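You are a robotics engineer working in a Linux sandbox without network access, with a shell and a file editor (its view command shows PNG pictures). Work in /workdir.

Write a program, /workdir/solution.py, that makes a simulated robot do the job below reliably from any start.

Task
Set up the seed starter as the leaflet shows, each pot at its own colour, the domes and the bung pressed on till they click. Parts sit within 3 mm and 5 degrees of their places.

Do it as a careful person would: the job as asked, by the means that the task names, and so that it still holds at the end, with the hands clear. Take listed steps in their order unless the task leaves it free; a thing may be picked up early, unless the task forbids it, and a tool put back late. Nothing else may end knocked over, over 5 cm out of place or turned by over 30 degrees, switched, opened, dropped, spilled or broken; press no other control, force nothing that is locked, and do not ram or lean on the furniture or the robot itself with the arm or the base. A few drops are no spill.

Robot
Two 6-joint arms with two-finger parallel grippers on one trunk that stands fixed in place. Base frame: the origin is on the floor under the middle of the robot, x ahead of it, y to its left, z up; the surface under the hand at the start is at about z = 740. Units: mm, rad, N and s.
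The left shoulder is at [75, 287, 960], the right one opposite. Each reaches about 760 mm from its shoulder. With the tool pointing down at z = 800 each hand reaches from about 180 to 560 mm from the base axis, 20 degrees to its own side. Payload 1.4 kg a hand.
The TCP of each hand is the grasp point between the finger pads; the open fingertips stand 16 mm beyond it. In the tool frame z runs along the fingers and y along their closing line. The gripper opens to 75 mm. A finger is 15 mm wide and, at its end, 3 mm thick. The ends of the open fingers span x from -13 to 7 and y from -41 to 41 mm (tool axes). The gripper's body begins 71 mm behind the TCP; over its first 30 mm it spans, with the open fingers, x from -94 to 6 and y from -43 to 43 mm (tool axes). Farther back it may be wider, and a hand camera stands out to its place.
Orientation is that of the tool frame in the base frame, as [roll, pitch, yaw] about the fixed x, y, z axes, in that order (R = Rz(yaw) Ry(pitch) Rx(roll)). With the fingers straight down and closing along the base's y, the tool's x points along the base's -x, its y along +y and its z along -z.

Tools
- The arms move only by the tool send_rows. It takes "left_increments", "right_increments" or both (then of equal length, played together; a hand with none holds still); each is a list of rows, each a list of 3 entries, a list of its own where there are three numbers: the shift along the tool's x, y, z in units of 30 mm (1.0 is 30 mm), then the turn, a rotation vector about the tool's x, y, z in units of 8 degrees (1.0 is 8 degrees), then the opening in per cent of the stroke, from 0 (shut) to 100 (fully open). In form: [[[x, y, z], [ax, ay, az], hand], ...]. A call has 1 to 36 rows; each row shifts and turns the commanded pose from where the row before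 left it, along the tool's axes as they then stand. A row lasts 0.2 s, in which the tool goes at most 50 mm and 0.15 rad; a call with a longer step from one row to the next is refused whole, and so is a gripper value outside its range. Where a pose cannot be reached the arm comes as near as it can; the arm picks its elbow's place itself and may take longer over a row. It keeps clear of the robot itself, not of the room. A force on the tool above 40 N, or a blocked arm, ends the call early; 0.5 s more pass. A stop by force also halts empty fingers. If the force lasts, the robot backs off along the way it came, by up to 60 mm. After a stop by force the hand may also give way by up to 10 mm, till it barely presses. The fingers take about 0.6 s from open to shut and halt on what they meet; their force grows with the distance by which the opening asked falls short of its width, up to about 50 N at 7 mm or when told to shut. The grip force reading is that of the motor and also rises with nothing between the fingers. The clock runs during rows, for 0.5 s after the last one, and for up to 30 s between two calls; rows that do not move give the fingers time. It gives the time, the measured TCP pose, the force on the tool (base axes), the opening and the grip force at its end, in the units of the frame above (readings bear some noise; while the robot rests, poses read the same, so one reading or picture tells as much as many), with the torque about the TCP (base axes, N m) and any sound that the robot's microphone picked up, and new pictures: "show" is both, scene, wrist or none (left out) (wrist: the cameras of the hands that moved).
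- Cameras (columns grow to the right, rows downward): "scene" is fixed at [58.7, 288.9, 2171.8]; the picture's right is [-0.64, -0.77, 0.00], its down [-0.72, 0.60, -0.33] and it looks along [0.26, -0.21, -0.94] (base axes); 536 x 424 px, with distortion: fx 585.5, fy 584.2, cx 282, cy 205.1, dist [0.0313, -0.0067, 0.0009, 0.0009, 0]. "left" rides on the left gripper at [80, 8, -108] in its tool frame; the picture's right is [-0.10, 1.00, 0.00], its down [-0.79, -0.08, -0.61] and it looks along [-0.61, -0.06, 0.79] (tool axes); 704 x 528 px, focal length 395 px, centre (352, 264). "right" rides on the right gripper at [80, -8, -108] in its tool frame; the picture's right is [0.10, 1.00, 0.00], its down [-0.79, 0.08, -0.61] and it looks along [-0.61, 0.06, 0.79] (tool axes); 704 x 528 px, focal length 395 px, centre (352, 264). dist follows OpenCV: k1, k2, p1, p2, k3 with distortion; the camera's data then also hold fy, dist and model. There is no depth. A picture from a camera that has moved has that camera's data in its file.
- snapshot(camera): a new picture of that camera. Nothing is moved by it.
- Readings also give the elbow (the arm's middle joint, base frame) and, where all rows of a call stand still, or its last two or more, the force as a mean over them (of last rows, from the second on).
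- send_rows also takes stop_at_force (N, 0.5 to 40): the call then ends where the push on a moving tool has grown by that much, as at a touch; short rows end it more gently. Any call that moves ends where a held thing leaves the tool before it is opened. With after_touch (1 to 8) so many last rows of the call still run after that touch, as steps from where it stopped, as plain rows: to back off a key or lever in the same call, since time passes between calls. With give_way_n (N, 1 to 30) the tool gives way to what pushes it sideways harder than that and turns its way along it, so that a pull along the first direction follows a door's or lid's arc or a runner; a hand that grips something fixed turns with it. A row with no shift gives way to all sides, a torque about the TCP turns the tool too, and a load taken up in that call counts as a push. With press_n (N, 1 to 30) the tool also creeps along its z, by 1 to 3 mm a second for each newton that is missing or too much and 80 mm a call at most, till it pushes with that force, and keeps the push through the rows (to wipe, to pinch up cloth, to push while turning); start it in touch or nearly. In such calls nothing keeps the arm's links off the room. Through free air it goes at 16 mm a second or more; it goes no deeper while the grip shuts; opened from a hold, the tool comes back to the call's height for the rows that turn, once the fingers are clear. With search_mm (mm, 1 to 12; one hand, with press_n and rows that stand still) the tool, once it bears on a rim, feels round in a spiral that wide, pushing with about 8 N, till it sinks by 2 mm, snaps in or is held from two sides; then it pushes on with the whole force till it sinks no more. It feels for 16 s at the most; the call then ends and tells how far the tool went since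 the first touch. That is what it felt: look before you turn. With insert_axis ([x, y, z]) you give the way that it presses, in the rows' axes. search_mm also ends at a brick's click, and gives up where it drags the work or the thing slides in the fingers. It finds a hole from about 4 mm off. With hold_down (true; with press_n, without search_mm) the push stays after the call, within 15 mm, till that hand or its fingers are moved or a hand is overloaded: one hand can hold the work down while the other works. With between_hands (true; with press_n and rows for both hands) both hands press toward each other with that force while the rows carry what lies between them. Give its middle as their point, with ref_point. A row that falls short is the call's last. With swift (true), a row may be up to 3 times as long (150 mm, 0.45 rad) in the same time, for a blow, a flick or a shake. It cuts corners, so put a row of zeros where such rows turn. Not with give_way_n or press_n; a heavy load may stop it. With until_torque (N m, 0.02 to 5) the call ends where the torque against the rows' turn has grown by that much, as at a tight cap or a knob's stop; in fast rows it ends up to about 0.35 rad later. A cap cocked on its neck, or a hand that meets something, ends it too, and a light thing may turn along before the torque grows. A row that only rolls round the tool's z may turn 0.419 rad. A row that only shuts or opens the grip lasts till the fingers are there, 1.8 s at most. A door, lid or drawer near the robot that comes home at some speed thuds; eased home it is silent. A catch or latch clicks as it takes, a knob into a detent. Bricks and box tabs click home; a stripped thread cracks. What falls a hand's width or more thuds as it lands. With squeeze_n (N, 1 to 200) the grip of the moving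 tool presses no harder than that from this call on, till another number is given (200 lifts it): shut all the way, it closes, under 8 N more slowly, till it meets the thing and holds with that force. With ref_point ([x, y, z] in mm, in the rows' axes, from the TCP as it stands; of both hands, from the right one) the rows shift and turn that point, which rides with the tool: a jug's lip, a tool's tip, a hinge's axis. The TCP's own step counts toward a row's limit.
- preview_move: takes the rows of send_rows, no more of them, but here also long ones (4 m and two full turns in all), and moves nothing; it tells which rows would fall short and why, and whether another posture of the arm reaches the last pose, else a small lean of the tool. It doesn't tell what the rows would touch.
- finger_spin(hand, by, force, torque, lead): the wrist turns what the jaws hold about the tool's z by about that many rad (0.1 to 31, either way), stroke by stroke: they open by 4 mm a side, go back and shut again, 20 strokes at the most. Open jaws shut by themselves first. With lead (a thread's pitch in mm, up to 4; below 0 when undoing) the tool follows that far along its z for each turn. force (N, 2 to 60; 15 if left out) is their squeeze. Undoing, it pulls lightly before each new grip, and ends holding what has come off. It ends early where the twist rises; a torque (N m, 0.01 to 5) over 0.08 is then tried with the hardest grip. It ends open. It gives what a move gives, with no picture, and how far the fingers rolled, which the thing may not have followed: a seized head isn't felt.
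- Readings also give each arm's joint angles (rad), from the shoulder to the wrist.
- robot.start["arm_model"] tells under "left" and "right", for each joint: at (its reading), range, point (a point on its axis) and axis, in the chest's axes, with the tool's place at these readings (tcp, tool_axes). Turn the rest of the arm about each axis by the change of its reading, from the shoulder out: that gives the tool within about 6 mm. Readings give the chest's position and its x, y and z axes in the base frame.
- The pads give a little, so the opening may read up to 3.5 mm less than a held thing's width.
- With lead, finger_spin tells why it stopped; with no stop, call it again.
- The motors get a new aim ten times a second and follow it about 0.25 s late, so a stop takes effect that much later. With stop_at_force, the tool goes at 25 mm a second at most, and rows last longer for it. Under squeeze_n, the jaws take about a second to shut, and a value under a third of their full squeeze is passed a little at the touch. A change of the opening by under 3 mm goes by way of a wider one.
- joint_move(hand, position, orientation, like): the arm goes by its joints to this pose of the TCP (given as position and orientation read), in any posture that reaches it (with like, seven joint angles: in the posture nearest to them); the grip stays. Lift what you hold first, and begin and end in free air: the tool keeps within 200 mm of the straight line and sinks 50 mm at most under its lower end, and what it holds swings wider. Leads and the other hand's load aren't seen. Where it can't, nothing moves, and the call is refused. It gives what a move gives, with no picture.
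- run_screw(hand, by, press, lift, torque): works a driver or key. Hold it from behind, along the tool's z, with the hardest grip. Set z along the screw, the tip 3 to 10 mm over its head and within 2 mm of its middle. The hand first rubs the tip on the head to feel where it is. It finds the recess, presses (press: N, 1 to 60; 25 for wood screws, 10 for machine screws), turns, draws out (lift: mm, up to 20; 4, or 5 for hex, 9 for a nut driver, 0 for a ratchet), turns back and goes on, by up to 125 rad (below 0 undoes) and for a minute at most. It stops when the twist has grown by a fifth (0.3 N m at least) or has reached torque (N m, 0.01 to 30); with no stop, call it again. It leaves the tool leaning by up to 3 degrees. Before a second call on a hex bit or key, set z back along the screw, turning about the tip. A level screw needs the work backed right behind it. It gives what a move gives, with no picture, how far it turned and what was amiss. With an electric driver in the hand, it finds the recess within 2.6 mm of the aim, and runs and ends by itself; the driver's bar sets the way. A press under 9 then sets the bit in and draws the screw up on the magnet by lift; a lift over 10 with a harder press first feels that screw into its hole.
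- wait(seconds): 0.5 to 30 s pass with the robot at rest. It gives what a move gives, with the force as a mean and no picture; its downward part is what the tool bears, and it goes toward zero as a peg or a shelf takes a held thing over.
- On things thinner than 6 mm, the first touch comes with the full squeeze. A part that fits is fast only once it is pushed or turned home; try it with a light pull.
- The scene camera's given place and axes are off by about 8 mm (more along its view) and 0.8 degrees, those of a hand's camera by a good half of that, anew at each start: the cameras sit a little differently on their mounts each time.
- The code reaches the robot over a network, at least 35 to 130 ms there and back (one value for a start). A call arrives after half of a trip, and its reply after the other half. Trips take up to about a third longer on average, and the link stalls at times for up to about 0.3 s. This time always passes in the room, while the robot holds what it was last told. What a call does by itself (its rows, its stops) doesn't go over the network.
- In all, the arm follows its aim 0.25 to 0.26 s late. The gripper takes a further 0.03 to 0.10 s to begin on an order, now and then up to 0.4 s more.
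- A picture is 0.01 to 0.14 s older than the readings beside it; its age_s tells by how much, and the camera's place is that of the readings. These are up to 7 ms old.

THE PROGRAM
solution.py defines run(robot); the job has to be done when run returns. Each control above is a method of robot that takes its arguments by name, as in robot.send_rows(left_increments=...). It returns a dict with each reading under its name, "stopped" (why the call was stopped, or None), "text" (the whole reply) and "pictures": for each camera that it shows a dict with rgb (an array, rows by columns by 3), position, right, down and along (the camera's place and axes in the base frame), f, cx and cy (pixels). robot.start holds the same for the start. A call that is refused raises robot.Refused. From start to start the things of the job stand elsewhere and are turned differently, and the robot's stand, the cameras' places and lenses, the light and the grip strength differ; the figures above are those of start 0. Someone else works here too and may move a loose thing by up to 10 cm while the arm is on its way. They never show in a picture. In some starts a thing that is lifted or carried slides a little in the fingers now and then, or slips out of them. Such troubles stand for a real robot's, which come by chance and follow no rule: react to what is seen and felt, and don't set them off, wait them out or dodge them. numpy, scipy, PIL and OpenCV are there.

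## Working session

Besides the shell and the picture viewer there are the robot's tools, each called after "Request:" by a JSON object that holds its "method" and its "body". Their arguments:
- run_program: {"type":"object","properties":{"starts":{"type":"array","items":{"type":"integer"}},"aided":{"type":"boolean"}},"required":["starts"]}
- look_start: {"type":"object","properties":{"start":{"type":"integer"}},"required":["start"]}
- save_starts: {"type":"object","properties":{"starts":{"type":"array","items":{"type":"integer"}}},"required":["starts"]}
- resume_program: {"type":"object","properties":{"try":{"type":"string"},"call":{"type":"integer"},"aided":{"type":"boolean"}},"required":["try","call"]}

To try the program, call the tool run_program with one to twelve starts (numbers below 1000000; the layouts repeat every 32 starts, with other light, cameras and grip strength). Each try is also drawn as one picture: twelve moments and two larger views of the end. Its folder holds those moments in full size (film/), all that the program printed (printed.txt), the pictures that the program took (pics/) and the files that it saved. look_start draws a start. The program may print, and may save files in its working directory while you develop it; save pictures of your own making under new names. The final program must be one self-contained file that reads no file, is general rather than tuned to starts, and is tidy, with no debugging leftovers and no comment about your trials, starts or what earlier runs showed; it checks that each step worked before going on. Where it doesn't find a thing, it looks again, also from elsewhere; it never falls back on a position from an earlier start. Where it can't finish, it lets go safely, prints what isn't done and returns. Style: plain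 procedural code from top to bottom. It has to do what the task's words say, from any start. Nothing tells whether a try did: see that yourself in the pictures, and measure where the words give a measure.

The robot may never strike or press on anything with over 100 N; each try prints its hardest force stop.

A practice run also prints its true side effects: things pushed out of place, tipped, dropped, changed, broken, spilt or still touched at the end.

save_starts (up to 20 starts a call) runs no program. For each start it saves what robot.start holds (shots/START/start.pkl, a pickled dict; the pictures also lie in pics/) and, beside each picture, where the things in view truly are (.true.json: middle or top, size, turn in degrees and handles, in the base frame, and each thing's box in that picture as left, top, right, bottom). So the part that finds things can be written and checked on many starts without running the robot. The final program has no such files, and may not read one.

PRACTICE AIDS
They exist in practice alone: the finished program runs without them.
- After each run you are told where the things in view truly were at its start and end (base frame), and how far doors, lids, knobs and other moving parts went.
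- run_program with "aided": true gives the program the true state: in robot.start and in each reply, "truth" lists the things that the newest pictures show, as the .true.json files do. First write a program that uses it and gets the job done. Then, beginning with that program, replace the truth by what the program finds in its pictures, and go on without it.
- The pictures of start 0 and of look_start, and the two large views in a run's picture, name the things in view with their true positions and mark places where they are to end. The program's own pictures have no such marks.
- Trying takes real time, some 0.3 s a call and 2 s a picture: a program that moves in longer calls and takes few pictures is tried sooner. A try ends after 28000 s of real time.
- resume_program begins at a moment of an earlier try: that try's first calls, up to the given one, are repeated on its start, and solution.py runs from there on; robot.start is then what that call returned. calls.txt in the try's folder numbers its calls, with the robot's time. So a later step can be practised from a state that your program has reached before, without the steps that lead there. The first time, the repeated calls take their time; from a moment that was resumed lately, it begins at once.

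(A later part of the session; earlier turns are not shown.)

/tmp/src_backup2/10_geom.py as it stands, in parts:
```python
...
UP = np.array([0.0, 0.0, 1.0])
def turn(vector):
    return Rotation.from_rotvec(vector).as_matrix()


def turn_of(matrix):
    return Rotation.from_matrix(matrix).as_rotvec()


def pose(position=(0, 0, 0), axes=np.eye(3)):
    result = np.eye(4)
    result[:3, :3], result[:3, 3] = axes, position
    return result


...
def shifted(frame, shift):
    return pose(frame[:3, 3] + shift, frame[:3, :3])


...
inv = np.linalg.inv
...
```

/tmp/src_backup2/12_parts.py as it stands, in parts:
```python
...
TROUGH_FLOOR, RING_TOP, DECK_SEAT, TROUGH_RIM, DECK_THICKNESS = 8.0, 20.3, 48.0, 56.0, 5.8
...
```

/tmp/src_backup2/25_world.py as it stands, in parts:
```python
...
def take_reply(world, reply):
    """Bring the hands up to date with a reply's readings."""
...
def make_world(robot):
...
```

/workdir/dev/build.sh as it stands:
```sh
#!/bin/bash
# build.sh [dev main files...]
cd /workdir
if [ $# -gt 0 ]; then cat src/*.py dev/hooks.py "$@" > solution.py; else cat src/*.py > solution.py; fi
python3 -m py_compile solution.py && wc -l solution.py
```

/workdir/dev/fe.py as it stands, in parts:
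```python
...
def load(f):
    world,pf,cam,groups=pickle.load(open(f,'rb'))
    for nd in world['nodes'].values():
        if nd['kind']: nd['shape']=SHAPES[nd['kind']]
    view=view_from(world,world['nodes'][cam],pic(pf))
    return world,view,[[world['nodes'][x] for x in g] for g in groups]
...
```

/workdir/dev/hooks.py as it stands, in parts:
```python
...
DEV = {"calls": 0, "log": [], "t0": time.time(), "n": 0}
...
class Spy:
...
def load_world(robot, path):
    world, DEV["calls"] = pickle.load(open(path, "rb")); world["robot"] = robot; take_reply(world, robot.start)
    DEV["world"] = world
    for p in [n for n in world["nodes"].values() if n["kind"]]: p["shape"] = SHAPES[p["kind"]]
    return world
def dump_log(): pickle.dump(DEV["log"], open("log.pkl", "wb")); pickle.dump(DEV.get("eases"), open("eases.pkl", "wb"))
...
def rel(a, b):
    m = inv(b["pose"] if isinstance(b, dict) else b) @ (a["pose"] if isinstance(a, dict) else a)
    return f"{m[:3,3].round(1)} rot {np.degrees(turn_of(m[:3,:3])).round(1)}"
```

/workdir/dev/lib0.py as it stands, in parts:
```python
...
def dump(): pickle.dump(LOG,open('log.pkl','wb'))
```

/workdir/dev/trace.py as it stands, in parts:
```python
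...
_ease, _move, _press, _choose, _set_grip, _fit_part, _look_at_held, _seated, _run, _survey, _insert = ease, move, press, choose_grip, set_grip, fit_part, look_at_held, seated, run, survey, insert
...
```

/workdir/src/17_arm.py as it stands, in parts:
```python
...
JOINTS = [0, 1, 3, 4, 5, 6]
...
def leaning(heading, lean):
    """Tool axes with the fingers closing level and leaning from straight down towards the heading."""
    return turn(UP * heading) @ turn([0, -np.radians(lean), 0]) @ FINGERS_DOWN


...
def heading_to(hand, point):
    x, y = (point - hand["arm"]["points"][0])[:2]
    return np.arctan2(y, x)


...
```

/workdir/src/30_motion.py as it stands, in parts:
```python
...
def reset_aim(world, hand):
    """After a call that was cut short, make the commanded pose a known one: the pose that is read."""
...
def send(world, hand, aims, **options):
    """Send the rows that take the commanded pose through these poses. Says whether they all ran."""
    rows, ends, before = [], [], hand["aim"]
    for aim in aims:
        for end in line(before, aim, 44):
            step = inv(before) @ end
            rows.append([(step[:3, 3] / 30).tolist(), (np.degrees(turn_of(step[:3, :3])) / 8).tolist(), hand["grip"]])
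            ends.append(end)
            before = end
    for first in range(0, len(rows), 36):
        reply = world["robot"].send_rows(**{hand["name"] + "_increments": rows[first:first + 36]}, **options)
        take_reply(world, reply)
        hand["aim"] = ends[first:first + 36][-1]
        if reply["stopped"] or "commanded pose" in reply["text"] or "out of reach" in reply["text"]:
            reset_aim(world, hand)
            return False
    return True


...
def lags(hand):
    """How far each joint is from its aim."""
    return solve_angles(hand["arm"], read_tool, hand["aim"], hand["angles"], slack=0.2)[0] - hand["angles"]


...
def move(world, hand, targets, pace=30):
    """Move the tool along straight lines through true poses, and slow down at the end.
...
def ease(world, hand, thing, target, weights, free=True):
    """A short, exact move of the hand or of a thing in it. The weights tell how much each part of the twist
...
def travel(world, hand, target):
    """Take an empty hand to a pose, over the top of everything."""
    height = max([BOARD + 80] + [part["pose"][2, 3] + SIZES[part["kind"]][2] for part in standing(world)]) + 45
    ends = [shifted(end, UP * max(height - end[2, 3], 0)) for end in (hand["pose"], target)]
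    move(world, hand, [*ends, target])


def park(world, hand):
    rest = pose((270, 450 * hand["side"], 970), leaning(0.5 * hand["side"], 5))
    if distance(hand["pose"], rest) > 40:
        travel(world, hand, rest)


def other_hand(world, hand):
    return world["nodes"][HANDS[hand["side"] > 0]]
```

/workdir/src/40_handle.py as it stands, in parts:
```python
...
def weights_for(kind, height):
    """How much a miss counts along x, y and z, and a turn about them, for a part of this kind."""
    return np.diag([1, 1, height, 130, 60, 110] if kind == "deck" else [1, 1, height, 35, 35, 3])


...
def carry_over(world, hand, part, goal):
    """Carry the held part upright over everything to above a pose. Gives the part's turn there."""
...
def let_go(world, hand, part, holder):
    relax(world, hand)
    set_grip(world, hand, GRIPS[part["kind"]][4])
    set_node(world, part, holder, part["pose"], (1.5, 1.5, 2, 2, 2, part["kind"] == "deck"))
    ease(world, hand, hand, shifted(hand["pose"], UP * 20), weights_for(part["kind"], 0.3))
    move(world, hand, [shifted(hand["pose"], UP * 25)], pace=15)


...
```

```bash
cd /workdir && grep -l preview_move dev/*.py; cat > dev/e15.py <<'E'
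def run(robot):
    robot = Spy(robot); world = make_world(robot); rng = np.random.default_rng(1); N = world["nodes"]
    hand = N["right"]; arm = hand["arm"]
    move(world, N["left"], [pose((270, 450, 970), leaning(0.5, 5))])
    hd = .3; T = pose(arm["points"][0] * [1, 1, 0] + [510 * np.cos(hd), 510 * np.sin(hd), 900], leaning(hd, 20))
    move(world, hand, [T]); qc = hand["angles"].copy()
    r = robot.preview_move(right_increments=[[[0, 0, 0], [0, 0, 0], 100]]); print({k: v for k, v in r.items() if k != "pictures"})
    r = robot.preview_move(right_increments=[[[0, 0, 10], [0, 0, 0], 100], [[-20, 0, 0], [0, 0, 0], 100]]); print({k: v for k, v in r.items() if k != "pictures"})
    np.set_printoptions(precision=2)
    def st(r): return f"{r['right_position']} {np.array(r['right_joint angles'])[JOINTS]*1000} F {r['right_force']} t {r['time_s']}"
    for n, s in ((36, .004), (12, .012), (3, .048), (1, .144)):
        print("rows", n, s)
        for k in range(5):
            r = robot.send_rows(right_increments=[[[0, s, 0], [0, 0, 0], 100]] * n); print(st(r))
    take_reply(world, r); reset_aim(world, hand); r = world["reply"]; print("reset", st(r))
    p = np.array(r["right_position"]); o = r["right_orientation"]; like = r["right_joint angles"]
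    for d in ([0, -1, 0], [0, -2, 0], [0, -3, 0], [0, -5, 0], [0, -8, 0], [0, -8, -2], [0, -8, -5], [0, -8, -10], [0, -8, -20], [0, -8, -18], [0, -8, -10], [-2, -8, -10], [-4, -8, -10], [-8, -8, -10], [-8, -8, -10]):
        r = robot.joint_move(hand="right", position=(p + d).tolist(), orientation=o, like=like); print(d, np.array(r["right_position"]) - p - d, st(r))
E
dev/build.sh dev/e15.py
```

```text
1504 solution.py
```

Request:
{"method": "run_program", "body": {"starts": [5]}}

```text
start 5: the program ran to its end; ended at 86 s after 40 calls; force stops 0; side effects: none; picture: runs/023_start5/film.png
truly, at the start (base frame, mm): seed starter trough middle [552.0, 67.0, 768.0], turned -92.0 degrees; water level float middle [450.0, -185.0, 787.0], turned -90.0 degrees; seed starter deck middle [592.0, 369.0, 762.0], turned -90.0 degrees; purple starter pot middle [468.0, 279.0, 772.0], turned -90.0 degrees; compost block middle [535.0, -145.0, 782.0], turned -90.0 degrees; orange starter pot middle [468.0, 459.0, 772.0], turned -90.0 degrees; compost block middle [535.0, -230.0, 782.0], turned -40.0 degrees; blue starter pot middle [468.0, 369.0, 772.0], turned -90.0 degrees; compost block middle [535.0, -315.0, 782.0], turned 10.0 degrees; seedling dome middle [623.0, -145.0, 780.0], turned -90.0 degrees; seedling dome middle [623.0, -230.0, 780.0], turned -90.0 degrees; seedling dome middle [623.0, -315.0, 780.0], turned -90.0 degrees; filler bung middle [450.0, -275.0, 761.0], turned -90.0 degrees; seed dome board middle [535.0, -230.0, 747.0], turned -90.0 degrees
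truly, at the end (base frame, mm): seed starter trough middle [552.0, 67.0, 768.0], turned -92.0 degrees; water level float middle [450.0, -185.0, 787.0], turned -90.0 degrees; seed starter deck middle [592.0, 369.0, 762.0], turned -90.0 degrees; purple starter pot middle [468.0, 279.0, 772.0], turned -90.0 degrees; compost block middle [535.0, -145.0, 782.0], turned -90.0 degrees; orange starter pot middle [468.0, 459.0, 772.0], turned -90.0 degrees; compost block middle [535.0, -230.0, 782.0], turned -40.0 degrees; blue starter pot middle [468.0, 369.0, 772.0], turned -90.0 degrees; compost block middle [535.0, -315.0, 782.0], turned 10.0 degrees; seedling dome middle [623.0, -145.0, 780.0], turned -90.0 degrees; seedling dome middle [623.0, -230.0, 780.0], turned -90.0 degrees; seedling dome middle [623.0, -315.0, 780.0], turned -90.0 degrees; filler bung middle [450.0, -275.0, 761.0], turned -90.0 degrees; seed dome board middle [535.0, -230.0, 747.0], turned -90.0 degrees; orange t-shirt middle [271.0, 611.0, 751.0], its own corners (two of the hem, then the upper outer ends) [[390.0, 635.0, 753.0], [388.0, 570.0, 749.0], [302.0, 541.0, 749.0], [303.0, 684.0, 751.0]], the middle of its top edge [396.0, 614.0, 748.0], 27% lying open; seed starter leaflet middle [791.0, 3.0, 873.0], turned -92.0 degrees
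  899. 1028. 1609.  105.] F [-3.7, -1.8, -0.5] t 66.6
[532.2, -93.1, 909.3] [ 417.  857.  888. 1033. 1611.  112.] F [-3.5, -2.2, -1.3] t 67.8
[530.9, -88.8, 909.0] [ 426.  860.  883. 1037. 1614.  120.] F [-6.8, -2.6, -2.3] t 69.0
rows 1 0.144
[529.9, -84.0, 909.2] [ 435.  866.  873. 1040. 1618.  129.] F [-4.3, -2.3, -1.4] t 69.8
[528.5, -80.2, 910.1] [ 443.  866.  869. 1042. 1621.  138.] F [-5.2, -2.1, -0.6] t 70.5
[527.7, -76.4, 910.1] [ 450.  871.  859. 1047. 1623.  145.] F [1.5, 0.1, -0.2] t 71.5
[525.8, -72.1, 909.3] [ 459.  876.  852. 1052. 1627.  152.] F [-2.6, -1.9, -0.3] t 72.3
[524.4, -68.1, 909.5] [ 468.  881.  841. 1058. 1630.  161.] F [-6.6, -4.2, -1.3] t 73.1
reset [524.7, -68.3, 909.9] [ 468.  881.  841. 1058. 1628.  159.] F [1.7, 0.6, -0.8] t 73.9
[0, -1, 0] [0.4 0.  0. ] [525.1, -69.3, 909.9] [ 466.  881.  841. 1058. 1628.  159.] F [3.1, 0.9, 0.6] t 74.7
[0, -2, 0] [ 0.5  0.7 -0.1] [525.2, -69.6, 909.8] [ 464.  881.  841. 1058. 1628.  159.] F [2.4, 1.1, 0.7] t 75.5
[0, -3, 0] [-0.8  0.2 -2.6] [523.9, -71.1, 907.3] [ 464.  881.  850. 1058. 1628.  159.] F [3.6, 2.2, 1.5] t 76.3
[0, -5, 0] [-1.1  1.3 -3.6] [523.6, -72.0, 906.3] [ 463.  881.  853. 1058. 1628.  157.] F [4.1, 2.3, 1.6] t 77.1
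[0, -8, 0] [-2.4  2.2 -7.5] [522.3, -74.1, 902.4] [ 461.  881.  866. 1054. 1628.  154.] F [3.8, 2.3, 0.6] t 77.9
[0, -8, -2] [-2.8  2.  -8.7] [521.9, -74.3, 899.2] [ 459.  880.  881. 1044. 1628.  154.] F [4.2, 2.0, 0.6] t 78.7
[0, -8, -5] [-2.5  1.9 -7.5] [522.2, -74.4, 897.4] [ 459.  878.  892. 1031. 1628.  154.] F [8.3, 4.2, 1.5] t 79.5
[0, -8, -10] [-3.2  1.7 -8.2] [521.5, -74.6, 891.7] [ 459.  876.  918. 1009. 1628.  154.] F [0.1, -0.1, -0.6] t 80.3
[0, -8, -20] [-2.8  1.8 -7.6] [521.9, -74.5, 882.3] [ 459.  878.  956.  970. 1628.  154.] F [4.3, 2.6, 0.2] t 81.1
[0, -8, -18] [-2.8  1.8 -9.4] [521.9, -74.5, 882.5] [ 459.  876.  956.  970. 1628.  154.] F [3.1, 1.4, -0.3] t 81.9
[0, -8, -10] [ -2.8   1.2 -12.4] [521.9, -75.1, 887.5] [ 459.  874.  939.  990. 1627.  152.] F [-0.4, 0.3, -3.1] t 82.7
[-2, -8, -10] [ -1.1   1.2 -10.6] [521.6, -75.1, 889.3] [ 459.  869.  941.  991. 1628.  152.] F [-1.7, 0.0, -0.9] t 83.5
[-4, -8, -10] [-1.   0.4 -8.8] [519.7, -75.9, 891.1] [ 459.  859.  953.  990. 1628.  152.] F [4.6, 2.8, 0.7] t 84.3
[-8, -8, -10] [-1.3 -0.4 -9.1] [515.4, -76.7, 890.8] [ 461.  841.  984.  979. 1628.  152.] F [5.1, 2.4, 1.2] t 85.1
[-8, -8, -10] [-2.  -0.7 -9. ] [514.7, -77.0, 890.9] [ 463.  838.  991.  977. 1628.  152.] F [4.6, 2.2, 0.3] t 85.9
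```

```bash
cd /workdir && head -32 runs/023_start5/printed.txt | cut -c1-900
```

```text
   call 3 preview_move None ['every row is in reach']
{'stopped': None, 'text': 'every row is in reach', 'every row is in reach': ''}
   call 4 preview_move None ['right hand would fall short: row 1, 2 (row 1: the arm is stretched; short by 102.0 mm and 0.0 rad; no clear posture reaches the last pose from here)']
{'stopped': None, 'text': 'right hand would fall short: row 1, 2 (row 1: the arm is stretched; short by 102.0 mm and 0.0 rad; no clear posture reaches the last pose from here)', 'right hand would fall short': 'row 1, 2 (row 1: the arm is stretched; short by 102.0 mm and 0.0 rad; no clear posture reaches the last pose from here)'}
rows 36 0.004
[548.0, -145.7, 909.3] [ 305.  829.  937. 1009. 1573.    9.] F [-3.3, -1.9, -1.2] t 16.9
[547.3, -142.2, 909.3] [ 314.  833.  930. 1012. 1576.   14.] F [-2.5, -1.7, -0.7] t 24.7
[546.1, -139.4, 909.1] [ 319.  834.  929. 1014. 1578.   21.] F [-1.6, -2.0, 0.1] t 32.5
[544.9, -136.3, 909.0] [ 326.  834.  929. 1014. 1578.   26.] F [-0.5, -0.6, 0.5] t 40.3
[543.8, -132.7, 909.0] [ 333.  836.  927. 1016. 1581.   33.] F [-4.2, -1.1, -0.6] t 48.1
rows 12 0.012
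[542.2, -127.5, 909.5] [ 346.  836.  925. 1018. 1587.   44.] F [-4.0, -0.9, -0.4] t 51.1
[540.6, -122.7, 909.3] [ 354.  836.  925. 1018. 1590.   54.] F [-3.6, -1.4, -0.7] t 54.0
[539.9, -118.4, 909.2] [ 363.  840.  920. 1018. 1592.   63.] F [-3.3, -1.4, -0.2] t 57.0
[538.4, -114.1, 909.0] [ 374.  840.  920. 1018. 1595.   72.] F [-4.2, -2.1, -0.1] t 60.0
[537.4, -109.4, 909.8] [ 382.  845.  909. 1023. 1599.   80.] F [-2.6, -2.2, -0.7] t 63.0
rows 3 0.048
[535.9, -105.4, 910.0] [ 391.  845.  908. 1025. 1604.   87.] F [-2.1, -1.2, -0.6] t 64.2
[534.4, -101.4, 909.2] [ 400.  848.  904. 1026. 1606.   96.] F [-5.0, -3.0, -1.4] t 65.4
[533.2, -97.0, 909.3] [ 408.  850.  899. 1028. 1609.  105.] F [-3.7, -1.8, -0.5] t 66.6
[532.2, -93.1, 909.3] [ 417.  857.  888. 1033. 1611.  112.] F [-3.5, -2.2, -1.3] t 67.8
[530.9, -88.8, 909.0] [ 426.  860.  883. 1037. 1614.  120.] F [-6.8, -2.6, -2.3] t 69.0
rows 1 0.144
[529.9, -84.0, 909.2] [ 435.  866.  873. 1040. 1618.  129.] F [-4.3, -2.3, -1.4] t 69.8
[528.5, -80.2, 910.1] [ 443.  866.  869. 1042. 1621.  138.] F [-5.2, -2.1, -0.6] t 70.5
[527.7, -76.4, 910.1] [ 450.  871.  859. 1047. 1623.  145.] F [1.5, 0.1, -0.2] t 71.5
[525.8, -72.1, 909.3] [ 459.  876.  852. 1052. 1627.  152.] F [-2.6, -1.9, -0.3] t 72.3
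[524.4, -68.1, 909.5] [ 468.  881.  841. 1058. 1630.  161.] F [-6.6, -4.2, -1.3] t 73.1
reset [524.7, -68.3, 909.9] [ 468.  881.  841. 1058. 1628.  159.] F [1.7, 0.6, -0.8] t 73.9
[0, -1, 0] [0.4 0.  0. ] [525.1, -69.3, 909.9] [ 466.  881.  841. 1058. 1628.  159.] F [3.1, 0.9, 0.6] t 74.7
[0, -2, 0] [ 0.5  0.7 -0.1] [525.2, -69.6, 909.8] [ 464.  881.  841. 1058. 1628.  159.] F [2.4, 1.1, 0.7] t 75.5
[0, -3, 0] [-0.8  0.2 -2.6] [523.9, -71.1, 907.3] [ 464.  881.  850. 1058. 1628.  159.] F [3.6, 2.2, 1.5] t 76.3
```

```bash
cd /workdir && cat > dev/e16.py <<'E'
def run(robot):
    def rows(s, a, n=36): return robot.send_rows(right_increments=[[(np.array(s) / 30).tolist(), (np.degrees(a) / 8).tolist(), 100]] * n)
    R = lambda r: Rotation.from_euler("xyz", r["right_orientation"])
    last = rows([0, 0, 0], [0, 0, -.01], 20); last = rows([0, 0, 0], [0, 0, .01], 4)
    for a in (0.3, 0.45, 0.55, 0.7, 1.2, 1.6, 2.4):
        for k in range(3): r = rows([0, 0, 0], [0, 0, a / 1000])
        print("turn", a, "->", ((R(last).inv() * R(r)).as_rotvec() * 1000 / 108).round(3).tolist()); last = r
    last = rows([0, 1, 0], [0, 0, 0], 10)
    for s in (0.04, 0.07, 0.14, 0.17, 0.24):
        for k in range(4): r = rows([0, s, 0], [0, 0, 0])
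        print("shift", s, "->", (R(r).inv().apply(np.subtract(r["right_position"], last["right_position"])) / 144).round(3).tolist()); last = r
E
dev/build.sh dev/e16.py
```

```text
1497 solution.py
```

Request:
{"method": "run_program", "body": {"starts": [5]}}

```text
start 5: the program ran to its end; ended at 328 s after 44 calls; force stops 0; side effects: none; picture: runs/024_start5/film.png
truly, at the start (base frame, mm): seed starter trough middle [552.0, 67.0, 768.0], turned -92.0 degrees; water level float middle [450.0, -185.0, 787.0], turned -90.0 degrees; seed starter deck middle [592.0, 369.0, 762.0], turned -90.0 degrees; purple starter pot middle [468.0, 279.0, 772.0], turned -90.0 degrees; compost block middle [535.0, -145.0, 782.0], turned -90.0 degrees; orange starter pot middle [468.0, 459.0, 772.0], turned -90.0 degrees; compost block middle [535.0, -230.0, 782.0], turned -40.0 degrees; blue starter pot middle [468.0, 369.0, 772.0], turned -90.0 degrees; compost block middle [535.0, -315.0, 782.0], turned 10.0 degrees; seedling dome middle [623.0, -145.0, 780.0], turned -90.0 degrees; seedling dome middle [623.0, -230.0, 780.0], turned -90.0 degrees; seedling dome middle [623.0, -315.0, 780.0], turned -90.0 degrees; filler bung middle [450.0, -275.0, 761.0], turned -90.0 degrees; seed dome board middle [535.0, -230.0, 747.0], turned -90.0 degrees
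truly, at the end (base frame, mm): seed starter trough middle [552.0, 67.0, 768.0], turned -92.0 degrees; water level float middle [450.0, -185.0, 787.0], turned -90.0 degrees; seed starter deck middle [592.0, 369.0, 762.0], turned -90.0 degrees; purple starter pot middle [468.0, 279.0, 772.0], turned -90.0 degrees; compost block middle [535.0, -145.0, 782.0], turned -90.0 degrees; orange starter pot middle [468.0, 459.0, 772.0], turned -90.0 degrees; compost block middle [535.0, -230.0, 782.0], turned -40.0 degrees; blue starter pot middle [468.0, 369.0, 772.0], turned -90.0 degrees; compost block middle [535.0, -315.0, 782.0], turned 10.0 degrees; seedling dome middle [623.0, -145.0, 780.0], turned -90.0 degrees; seedling dome middle [623.0, -230.0, 780.0], turned -90.0 degrees; seedling dome middle [623.0, -315.0, 780.0], turned -90.0 degrees; filler bung middle [450.0, -275.0, 761.0], turned -90.0 degrees; seed dome board middle [535.0, -230.0, 747.0], turned -90.0 degrees
turn 0.3 -> [0.014, -0.017, 0.343]
turn 0.45 -> [0.022, -0.015, 0.565]
turn 0.55 -> [0.014, -0.005, 0.435]
turn 0.7 -> [0.014, -0.029, 0.697]
turn 1.2 -> [0.014, -0.002, 1.213]
turn 1.6 -> [-0.002, -0.005, 1.584]
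turn 2.4 -> [-0.007, 0.017, 2.491]
shift 0.04 -> [-0.003, 0.005, 0.001]
shift 0.07 -> [-0.004, 0.099, -0.001]
shift 0.14 -> [0.002, 0.101, -0.001]
shift 0.17 -> [0.011, 0.198, -0.001]
shift 0.24 -> [-0.008, 0.198, -0.0]
```

```bash
cd /workdir && cat > dev/e16.py <<'E'
def run(robot):
    def rows(s, a, n=36): return robot.send_rows(right_increments=[[(np.array(s) / 30).tolist(), (np.degrees(a) / 8).tolist(), 100]] * n)
    R = lambda r: Rotation.from_euler("xyz", r["right_orientation"])
    last = rows([0, 0, 0], [0, 0, -.01], 20); last = rows([0, 0, 0], [0, 0, .01], 4)
    for a in (0.06, 0.14, 0.04):
        for k in range(15): r = rows([0, 0, 0], [0, 0, a / 1000])
        print("turn", a, "->", ((R(last).inv() * R(r)).as_rotvec() * 1000 / 540).round(3).tolist()); last = r
E
dev/build.sh dev/e16.py
```

```text
1493 solution.py
```

Request:
{"method": "run_program", "body": {"starts": [5]}}

```text
start 5: the program ran to its end; ended at 357 s after 47 calls; force stops 0; side effects: none; picture: runs/025_start5/film.png
truly, at the start (base frame, mm): seed starter trough middle [552.0, 67.0, 768.0], turned -92.0 degrees; water level float middle [450.0, -185.0, 787.0], turned -90.0 degrees; seed starter deck middle [592.0, 369.0, 762.0], turned -90.0 degrees; purple starter pot middle [468.0, 279.0, 772.0], turned -90.0 degrees; compost block middle [535.0, -145.0, 782.0], turned -90.0 degrees; orange starter pot middle [468.0, 459.0, 772.0], turned -90.0 degrees; compost block middle [535.0, -230.0, 782.0], turned -40.0 degrees; blue starter pot middle [468.0, 369.0, 772.0], turned -90.0 degrees; compost block middle [535.0, -315.0, 782.0], turned 10.0 degrees; seedling dome middle [623.0, -145.0, 780.0], turned -90.0 degrees; seedling dome middle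 [623.0, -230.0, 780.0], turned -90.0 degrees; seedling dome middle [623.0, -315.0, 780.0], turned -90.0 degrees; filler bung middle [450.0, -275.0, 761.0], turned -90.0 degrees; seed dome board middle [535.0, -230.0, 747.0], turned -90.0 degrees
truly, at the end (base frame, mm): seed starter trough middle [552.0, 67.0, 768.0], turned -92.0 degrees; water level float middle [450.0, -185.0, 787.0], turned -90.0 degrees; seed starter deck middle [592.0, 369.0, 762.0], turned -90.0 degrees; purple starter pot middle [468.0, 279.0, 772.0], turned -90.0 degrees; compost block middle [535.0, -145.0, 782.0], turned -90.0 degrees; orange starter pot middle [468.0, 459.0, 772.0], turned -90.0 degrees; compost block middle [535.0, -230.0, 782.0], turned -40.0 degrees; blue starter pot middle [468.0, 369.0, 772.0], turned -90.0 degrees; compost block middle [535.0, -315.0, 782.0], turned 10.0 degrees; seedling dome middle [623.0, -145.0, 780.0], turned -90.0 degrees; seedling dome middle [623.0, -230.0, 780.0], turned -90.0 degrees; seedling dome middle [623.0, -315.0, 780.0], turned -90.0 degrees; filler bung middle [450.0, -275.0, 761.0], turned -90.0 degrees; seed dome board middle [535.0, -230.0, 747.0], turned -90.0 degrees
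turn 0.06 -> [0.004, -0.004, 0.0]
turn 0.14 -> [0.008, -0.008, 0.167]
turn 0.04 -> [-0.0, 0.0, 0.013]
```

```bash
cd /workdir && python3 - <<'E'
def sub(f,a,b,c=1):
    s=open(f).read(); assert a in s,(f,a); open(f,'w').write(s.replace(a,b,c))
m='src/30_motion.py'
sub(m,'''    """Send the rows that take the commanded pose through these poses. Says whether they all ran."""''','''    """Send the rows that take the commanded pose through these poses. Says whether they all ran.
    The robot takes rows to 0.1 mm and 0.01 degrees, and so does the record of the commanded pose."""''')
sub(m,'''            rows.append([(step[:3, 3] / 30).tolist(), (np.degrees(turn_of(step[:3, :3])) / 8).tolist(), hand["grip"]])
            ends.append(end)
            before = end
''','''            shift, swing = step[:3, 3].round(1), np.degrees(turn_of(step[:3, :3])).round(2)
            before = before @ pose(shift, turn(np.radians(swing)))
            rows.append([(shift / 30).tolist(), (swing / 8).tolist(), hand["grip"]])
            ends.append(before)
''')
E
cat > dev/e17.py <<'E'
def learn_aim(hand, turned, way):
    DEV.setdefault("lags", []).append(dict(hand=hand["name"], q=hand["angles"].copy(), J=hand["model"][1], lag=lags(hand), turned=turned, way=way, held=DEV.get("held", 0)))
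def run(robot):
    robot = Spy(robot); world = load_world(robot, "/workdir/runs/020_start2/w_held61.pkl"); N = world["nodes"]; rng = np.random.default_rng(0)
    hand, part, holder, spot = N["left"], N["deck"], N["trough"], np.array([0, 0, DECK_SEAT])
    reset_aim(world, hand); reset_aim(world, N["right"]); DEV["held"] = 1
    carry_over(world, hand, part, holder["pose"] @ pose(spot))
    for i in range(25):
        ease(world, hand, part, holder["pose"] @ pose(spot + [*rng.uniform(-4, 4, 2), 62 + rng.uniform(-7, 7)]), weights_for("deck", .5))
    DEV["held"] = 0
    for bias in ([0, 0], [0, 0]):
        print("#### bias", bias); c = DEV["calls"]; DEV["held"] = 2
        try: _insert(world, hand, part, holder, spot + [*bias, 0])
        except Trouble as t: print("trouble", t)
        print("#### calls", DEV["calls"] - c, rel(part, holder["pose"] @ pose(spot)))
        if c < 100:
            for h in (12, 24, 36, 50): ease(world, hand, part, holder["pose"] @ pose(spot + UP * h), weights_for("deck", .5), free=False)
    let_go(world, hand, part, holder); DEV["held"] = 0
    for name, spots in (("left", [(545, 100, 880, 16), (470, 350, 880, 16)]), ("right", [(545, 160, 890, 49), (545, 30, 890, 31), (535, -230, 880, 40), (520, -40, 880, 16)])):
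        hand = N[name]; park(world, other_hand(world, hand))
        for *p, lean in spots:
            T = pose(p, leaning(heading_to(hand, np.array(p)), lean)); travel(world, hand, T)
            for i in range(20):
                ease(world, hand, hand, shifted(T, [*rng.uniform(-4, 4, 2), rng.uniform(-7, 7)]), weights_for("bung", .5))
    dump_log(); pickle.dump(DEV["lags"], open("lags.pkl", "wb"))
E
dev/build.sh dev/trace.py dev/e17.py
```

```text
1559 solution.py
```

Request:
{"method": "resume_program", "body": {"try": "020_start2", "call": 61}}

```text
start 2: the program ran to its end; ended at 464 s after 198 calls; force stops 0; side effects: none; picture: runs/026_start2/film.png
truly, at the start (base frame, mm): seed starter trough middle [549.0, 70.0, 768.0], turned -91.0 degrees; water level float middle [450.0, -185.0, 787.0], turned -90.0 degrees; seed starter deck middle [597.0, 387.0, 762.0], turned -86.0 degrees; purple starter pot middle [480.0, 289.0, 772.0], turned -86.0 degrees; compost block middle [535.0, -145.0, 782.0], turned -90.0 degrees; orange starter pot middle [467.0, 468.0, 772.0], turned -86.0 degrees; compost block middle [535.0, -230.0, 782.0], turned -40.0 degrees; blue starter pot middle [474.0, 379.0, 772.0], turned -86.0 degrees; compost block middle [535.0, -315.0, 782.0], turned 10.0 degrees; seedling dome middle [623.0, -145.0, 780.0], turned -90.0 degrees; seedling dome middle [623.0, -230.0, 780.0], turned -90.0 degrees; seedling dome middle [623.0, -315.0, 780.0], turned -90.0 degrees; filler bung middle [450.0, -275.0, 761.0], turned -90.0 degrees; orange t-shirt middle [271.0, 611.0, 751.0], its own corners (two of the hem, then the upper outer ends) [[390.0, 635.0, 753.0], [388.0, 570.0, 749.0], [302.0, 541.0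, 749.0], [303.0, 684.0, 751.0]], the middle of its top edge [396.0, 614.0, 748.0], 27% lying open; seed pot board middle [545.0, 384.0, 744.0], turned -86.0 degrees
truly, at the end (base frame, mm): seed starter trough middle [549.0, 70.0, 768.0], turned -91.0 degrees; water level float middle [568.0, -36.0, 787.0], turned -75.0 degrees; seed starter deck middle [548.0, 70.0, 802.0], turned -91.0 degrees; purple starter pot middle [480.0, 289.0, 772.0], turned -86.0 degrees; compost block middle [535.0, -145.0, 782.0], turned -90.0 degrees; orange starter pot middle [467.0, 468.0, 772.0], turned -86.0 degrees; compost block middle [535.0, -230.0, 782.0], turned -40.0 degrees; blue starter pot middle [474.0, 379.0, 772.0], turned -86.0 degrees; compost block middle [535.0, -315.0, 782.0], turned 10.0 degrees; seedling dome middle [623.0, -145.0, 780.0], turned -90.0 degrees; seedling dome middle [623.0, -230.0, 780.0], turned -90.0 degrees; seedling dome middle [623.0, -315.0, 780.0], turned -90.0 degrees; filler bung middle [450.0, -275.0, 761.0], turned -90.0 degrees; seed dome board middle [535.0, -230.0, 747.0], turned -90.0 degrees; orange t-shirt middle [271.0, 611.0, 751.0], its own corners (two of the hem, then the upper outer ends) [[390.0, 635.0, 753.0], [388.0, 570.0, 749.0], [302.0, 541.0, 749.0], [303.0, 684.0, 751.0]], the middle of its top edge [396.0, 614.0, 748.0], 27% lying open; seed starter leaflet middle [806.0, 8.0, 873.0], turned -89.0 degrees
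.4  0.2 -0.4] .++-.- F [-1.4, -0.1, -0.5]
 234 ease right [-1.5 -2.6 -5.3] -> [-1.  -0.7 -1.1] [-0.  -0.3  0.5] .-.+-- F [1.4, 1.6, -1.1]
 235 ease right [3.5 3.4 5.3] -> [-2.  -0.8 -3.6] [-0.3  1.6 -2. ] .+++++ F [0.8, 0.0, -0.4]
 236 ease right [ -4.6  -1.7 -17. ] -> [-0.3 -0.2 -2.3] [ 0.8 -0.5 -2.9] .-.-.+ F [2.3, 0.5, -0.6]
 237 ease right [ 3.4 -2.3  5.9] -> [-1.4  0.3 -2.2] [-0.   1.   0.9] .+++-- F [-1.4, 0.9, 0.2]
 238 ease right [-2.4 -2.  -5.7] -> [-0.4 -0.3 -0.5] [-0.1  0.   2.4] .-.--- F [1.7, 0.6, -0.7]
 239 move right [520. -40. 880.] err [-0.  -0.7 -2.3] [-0.   0.2  0. ] elb 0.67
 240 ease right [-1.8  2.6 -0.3] -> [-0.2 -1.3 -2.5] [-1.2 -0.1  3.6] -++..- F [-4.5, -2.9, -1.4]
 241 ease right [ 1.4 -4.1  1.8] -> [-1.4 -1.2 -3.1] [-0.2  0.7 10.2] ..+--- F [-6.5, -3.0, -1.7]
 242 ease right [ 1.2 -5.3 -4.8] -> [-1.3 -0.3 -2.9] [-0.6  0.2 12.9] +-+-.- F [9.4, 5.5, 0.3]
 243 ease right [-6.5  0.7 -6.1] -> [2.6 2.  7.2] [ 0.9 -1.8 10.2] ---..+ F [3.1, 2.5, 0.6]
 244 ease right [5.7 2.  3.1] -> [-0.1  0.1 -3.1] [ 0.6 -0.   8.9] .+++.+ F [-3.6, -1.5, 0.0]
 245 ease right [-3.1  0.6 -3.2] -> [0.6 1.1 1.7] [ 0.6 -1.   1.6] ..-.++ F [0.2, -1.9, -0.4]
 246 ease right [0.  0.5 8.8] -> [-2.  -0.7 -2.7] [-0.1  0.2  2.4] .++.-- F [-7.9, -4.9, -1.3]
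 247 ease right [-0.7  5.2 -6.2] -> [-2.4  0.3 -1.8] [-0.4  0.6  2. ] --+++. F [6.7, 4.9, 1.5]
 248 ease right [ 0.4 -0.6 -9. ] -> [-2.1  0.8 -5.6] [-0.3  0.8  1.4] +--+.+ F [-3.6, -2.2, -1.5]
 249 ease right [0.3 2.4 3. ] -> [ 0.   0.8 -2.4] [-1.1  1.1  3.6] .+.+.- F [-1.1, -0.8, 0.5]
 250 ease right [-7.1 -1.3 -9.6] -> [0.9 1.2 0.2] [ 0.4 -0.6  1.3] -.--.+ F [4.9, 4.1, 1.2]
 251 ease right [ 7.4 -1.3 -1.6] -> [ 0.8 -0.8 -5.4] [-0.2  0.6  1.8] +.++-- F [1.1, 0.4, 0.0]
 252 ease right [-3.5 -4.  -0.1] -> [2.4 0.1 3.4] [ 1.1 -0.6 -0.3] -+--.+ F [0.2, -0.6, 0.1]
 253 ease right [0.3 1.3 0.6] -> [-1.7 -1.2 -0.4] [ 0.5 -0.   0.7] .+-+.- F [-2.7, -2.1, -0.7]
 254 ease right [-0.9  0.4  5.5] -> [-0.1 -0.5 -9.6] [-0.3  0.5  1.8] .++-+- F [7.5, 4.4, 1.1]
 255 ease right [  2.7   2.8 -15.5] -> [-1.8 -0.6  1.8] [-0.7  0.3  3.2] .--+.- F [5.8, 2.7, 0.9]
 256 ease right [ 1.  -3.4  5.1] -> [ 0.2  0.2 -0.2] [ 0.2  1.  -0.8] .++-.+ F [-2.6, -2.6, 0.3]
 257 ease right [-3.8 -1.2  5.7] -> [1.6 0.4 0. ] [0.3 0.3 0.3] .+--.- F [0.8, 1.4, 1.0]
 258 ease right [ 2.   3.2 -7. ] -> [-1.1  0.1 -0.8] [-0.4  0.4  2.6] .-++.- F [1.7, 0.4, -0.9]
 259 ease right [-1.7 -1.2 -2.4] -> [2.9 1.4 7.9] [ 0.4 -1.   2.3] ..-+++ F [-5.1, -3.5, -1.5]
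```

```bash
cd /workdir && cat > dev/a9.py <<'E'
import pickle,numpy as np,sys
np.set_printoptions(precision=1,suppress=True,linewidth=200)
E=pickle.load(open(sys.argv[1]+'/eases.pkl','rb'))
import itertools
key=lambda e:(e['hand'],e['thing'],round(e['q0'][0],1) if e['thing']!='deck' else 0)
groups=[];last=None
for e in E:
    if last is None or e['thing']!=last['thing'] or np.abs(e['q0']-last['q1']).max()>.08: groups.append([])
    groups[-1].append(e); last=e
for g in groups:
    if len(g)<8: continue
    print(g[0]['hand'],g[0]['thing'],len(g),'q',(g[0]['q0']*1000).round(),'lever',-g[0]['J'][2])
    for j in range(6):
        lag=np.array([(e['path'][-1][j]-e['q1'][j])*1000 for e in g]); cmd=np.array([(e['path'][-1][j]-e['q0'][j])*1000 for e in g]); mv=np.array([(e['q1'][j]-e['q0'][j])*1000 for e in g])
        p=(cmd>1)&(mv>2.5); n=(cmd<-1)&(mv<-2.5); u=abs(cmd)<.01
        print('  j',j,'+',np.sort(lag[p]).round().astype(int),'-',np.sort(lag[n]).round().astype(int),'stuck',np.sort(cmd[~u&~p&~n]).round().astype(int),'idle rms %.1f'%np.sqrt((mv[u]**2).mean() if u.any() else 0))
E
python3 dev/a9.py runs/026_start2; grep -A22 "#### bias" runs/026_start2/printed.txt | grep -v "fit v" | cut -c1-140 | head -40
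```

```text
left deck 34 q [ 461. 1053.  712. 1107. 1716.  429.] lever [  0.  519.  291.2  39.1  -6.3  -0.2]
  j 0 + [1 2 2 2 3 4 5] - [-7 -7 -6 -6 -6 -4 -4 -4 -3 -3] stuck [-7] idle rms 1.2
  j 1 + [ 4  8 15] - [-41 -37 -35 -32 -32 -30 -28 -28 -27 -25 -21 -20 -20 -19 -19] stuck [-26 -25 -24 -24 -23 -22 -22 -21] idle rms 5.1
  j 2 + [-3  9] - [-8  1] stuck [] idle rms 8.5
  j 3 + [-12 -11   2   3   8   8] - [-24 -21 -20 -19 -19 -15 -15 -14 -13 -12 -12 -12 -11  -8  -8  -7  -7  -7  -5] stuck [-21 -19 -16] idle rms 7.6
  j 4 + [ 9  9 10 12 12 14 14 15] - [-9 -8 -5 -5 -4] stuck [13 13 14] idle rms 1.0
  j 5 + [3 3 4 6 6 7 9] - [-11  -8  -7  -7  -6  -5  -4  -4  -3] stuck [] idle rms 0.8
left left 20 q [ 381. 1119.  494. 1278. 1557.    2.] lever [  0.  516.3 280.5  32.2  -0.4   0.1]
  j 0 + [5] - [-3] stuck [] idle rms 1.5
  j 1 + [ 9 12 14 19] - [-21 -20 -14 -11  -8  -5] stuck [-25] idle rms 11.0
  j 2 + [-17  -9] - [] stuck [] idle rms 17.4
  j 3 + [-12   7   9   9] - [-23 -15  -9  -8  -7  -6   3   8  10  14] stuck [-20] idle rms 6.4
  j 4 + [] - [-11] stuck [] idle rms 1.0
  j 5 + [4 7 7 8 9 9 9] - [-11  -9  -9  -8  -8  -7  -6  -5  -3] stuck [] idle rms 0.6
left left 20 q [-118.  559. 1515.  838. 1565.   10.] lever [ -0.  404.3 267.8  24.   -2.    0.6]
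  j 0 + [3 4] - [-6 -5 -4] stuck [] idle rms 1.7
  j 1 + [10 11 12 13 17] - [-23 -22 -22 -21 -21 -20 -19 -19 -18] stuck [-22] idle rms 1.0
  j 2 + [] - [] stuck [] idle rms 1.4
  j 3 + [ 3  4  4  6  8 13 15 17] - [-13 -11 -11  -9  -8  -7  -2] stuck [] idle rms 0.7
  j 4 + [12] - [-12] stuck [] idle rms 1.5
  j 5 + [ 5  6  8  9 10 11 13] - [-11 -10 -10  -9  -8  -8  -8  -8  -7  -6] stuck [] idle rms 1.1
right right 20 q [ 768. 1086.  703.  421. 1580.   47.] lever [ -0.  637.4 402.4 150.2  -1.9   0.3]
  j 0 + [] - [] stuck [] idle rms 0.9
  j 1 + [11 13 16 17 19 30] - [-27 -27 -26 -24 -24 -22 -19 -18] stuck [-25] idle rms 2.1
  j 2 + [] - [-9 -5] stuck [] idle rms 7.9
  j 3 + [-1  0 10 11 11 24] - [-14  -8  -6  -6  -5  -5  -3   8] stuck [18] idle rms 4.6
  j 4 + [ 4  6  8  8  9 11 11 17] - [-15 -12 -11 -11 -11  -8  -6] stuck [] idle rms 1.7
  j 5 + [ 7  7  8  8  9  9  9 10 11] - [-11 -10  -9  -8  -6  -6  -5] stuck [-14] idle rms 0.7
right right 20 q [ 606.  983.  770.  789. 1576.   38.] lever [ -0.  560.3 338.8  87.    2.7  -0. ]
  j 0 + [] - [] stuck [] idle rms 0.7
  j 1 + [ 2  9 18 18 22] - [-29 -27 -25 -25 -20 -19 -19 -19] stuck [28] idle rms 1.1
  j 2 + [] - [] stuck [] idle rms 8.6
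  j 3 + [-3 -3  0  9 11 12 13 15] - [-22 -18  -9  -7  -7  -6  -6] stuck [] idle rms 6.2
  j 4 + [ 7  9  9 10 11 13] - [-16 -12 -11] stuck [] idle rms 1.6
  j 5 + [ 4  5  5  5  5  6  7  9 11 12] - [-11 -10  -9  -9  -9  -7  -6  -4] stuck [13] idle rms 0.0
right right 20 q [ 147.  394. 1861.  136. 1569.   33.] lever [ -0.  448.4 346.3 117.3   2.8  -0. ]
  j 0 + [] - [] stuck [] idle rms 0.9
  j 1 + [10 11 12 13 14] - [-21 -20 -20 -19 -19 -18 -17 -17 -16] stuck [-23] idle rms 1.2
  j 2 + [] - [] stuck [] idle rms 1.9
  j 3 + [ 7  8  9 12 12 13 15] - [-17 -13 -13 -13 -11  -8  -6  -5  -3] stuck [] idle rms 1.1
  j 4 + [ 6  8  9  9  9  9 17] - [-13 -13 -12 -10  -9  -8  -6  -6] stuck [] idle rms 1.3
  j 5 + [ 5  7  7  8  9  9  9 10 12] - [-9 -9 -9 -8 -6 -4 -3 -3 -2] stuck [] idle rms 1.1
right right 20 q [ 522. 1027.  674. 1111. 1573.   42.] lever [ -0.  499.2 272.5  22.   -2.9   0.8]
  j 0 + [3 7] - [-8 -6 -5] stuck [] idle rms 1.3
  j 1 + [ 9 10 12 12 15 16] - [-29 -19 -17 -15 -15] stuck [] idle rms 2.5
  j 2 + [] - [-9 -5  8 19] stuck [] idle rms 11.1
  j 3 + [-4 -1  4  7  8 18 21] - [-16 -12  -7  13] stuck [] idle rms 5.0
  j 4 + [9] - [-11] stuck [] idle rms 1.2
  j 5 + [ 6  6  7  8  8  9 10 10] - [-9 -9 -9 -8 -8 -6 -6 -6 -5 -5] stuck [] idle rms 1.5
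#### bias [0, 0]
 90 move left [536.  68. 887.] err [-2.   0.5  0.6] [ 0.3  0.3 -0.1] elb 0.64
  held deck change [ 0.  -0.1  0. ] [-0.1 -0.1  0.4] open 15.6
 93 move left [536.  68. 864.] err [-2.8  1.6 -6.8] [0.3 1.  0.1] elb 0.73
 94 ease deck [-4.9  2.6  6. ] -> [-3.7  1.6 -4.9] [0.4 1.1 0. ] .-+-.. F [6.6, -3.1, -0.5]
 95 ease deck [-3.7  1.6 -4.9] -> [-3.3  0.9 -5.4] [0.3 1.  0. ] .+--.. F [-0.5, 0.6, -2.4]
  held deck change [-0.1  0.1  0. ] [-0.  0.  0.] open 15.6
 98 ease deck [-3.8 -0.1 -5.6] -> [-2.7  0.9 -5.5] [ 0.4  0.9 -0. ] --+-.. F [-2.4, 0.9, -2.8]
 99 lower 6.5 moved [ -5.    1.8 -12.6] dq [ 1.  16.2 14.6 -3.2 -0.5 -0. ] F [0.3, 0.2, 0.3]
 100 ease deck [-8.   2.9 11.9] -> [-3.3  0.6 -2.2] [ 0.3  0.7 -0.1] .-+-+. F [0.0, -0.6, -0.8]
 101 ease deck [-3.3  0.6 -2.2] -> [-0.9 -0.  -2.4] [ 0.2  0.1 -0. ] ..+-+. F [3.5, -2.3, -0.2]
  held deck change [-0.  -0.1  0. ] [0.  0.  0.1] open 15.6
 104 ease deck [-2.1 -1.3 -2.5] -> [-3.8  0.6 -4.7] [ 0.3  0.7 -0.2] -.+.-- F [0.1, -1.0, -0.9]
 105 ease deck [-3.8  0.6 -4.7] -> [-2.5  0.9 -3.6] [ 0.5  0.4 -0.1] ..-.+. F [-3.4, 1.6, -2.0]
 106 ease deck [-2.5  0.9 -3.6] -> [-2.4 -0.2 -3.3] [ 0.3  0.3 -0.2] ...--. F [-1.1, -0.3, -2.2]
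 107 ease deck [-2.4 -0.2 -3.3] -> [-1.1  0.8 -2.5] [0.1 0.2 0.1] --+-.. F [3.6, -2.1, -0.7]
 108 lower 9.5 moved [ -3.1   0.6 -12. ] dq [  1.9  17.9  10.1 -10.8   0.6   2.4] F [-6.4, 2.9, 0.3]
--
#### bias [0, 0]
 113 move left [536.  68. 868.] err [-3.2  0.4 -4.5] [ 0.2  0.4 -0. ] elb 0.76
  held deck change [ 0.  0. -0.] [-0.1  0.  -0. ] open 15.6
 116 ease deck [-4.6  2.6 12.5] -> [-1.9  1.5 -3.3] [ 0.4  1.3 -0. ] .++--. F [1.1, 0.6, -0.9]
  held deck change [ 0.1  0.  -0. ] [ 0. -0.  0.] open 15.6
 119 ease deck [-2.2  1.3 -3.2] -> [-1.7  1.2 -3.8] [0.4 1.3 0.2] ..+-.+ F [-2.3, 1.3, -2.7]
 120 lower 8.2 moved [ -4.9   2.4 -10.7] dq [-0.   9.8 19.2 -3.7  0.  -0.5] F [-2.0, 0.9, 0.1]
 121 ease deck [-7.   3.8 15.5] -> [-3.7  2.  -2.6] [0.3 1.2 0.1] .-+-.. F [1.7, -0.7, -1.3]
 122 ease deck [-3.7  2.  -2.6] -> [-3.6  2.  -3. ] [ 0.4  1.3 -0.1] .+-..- F [-2.1, 1.1, -1.5]
 123 ease deck [-3.6  2.  -3. ] -> [-1.   0.4 -1.8] [ 0.1  0.6 -0.2] .-+-.. F [6.1, -3.0, -1.2]
  held deck change [-0.1  0.1  0. ] [-0.   0.1 -0. ] open 15.6
 126 lower 9.8 moved [ -2.5   1.2 -10.4] dq [ 0.1 15.5  8.8 -9.  -0.1  2. ] F [0.7, -0.4, -0.2]
 127 ease! deck [-1.5 -0.1  4.4] -> [-0.7  0.9  2. ] [0.1 0.8 0. ] -+.-.. F [-3.2, 1.6, 1.6]
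#### calls 15 [-0.7  0.9 -0. ] rot [0.1 0.8 0. ]
 129 set_grip 36 F [0.1, 0.2, 0.2] open 36.3 gf 0.0 elb 0.89
 130 ease left [  0.   0. -20.] -> [-1.8  1.2 -2.6] [-0.2 -0.4  0. ] .-++.. F [2.2, -1.5, -0.7]
 131 move left [534.  70. 849.] err [-1.3  1.2 -4.3] [0.3 0.6 0. ] elb 0.83
```

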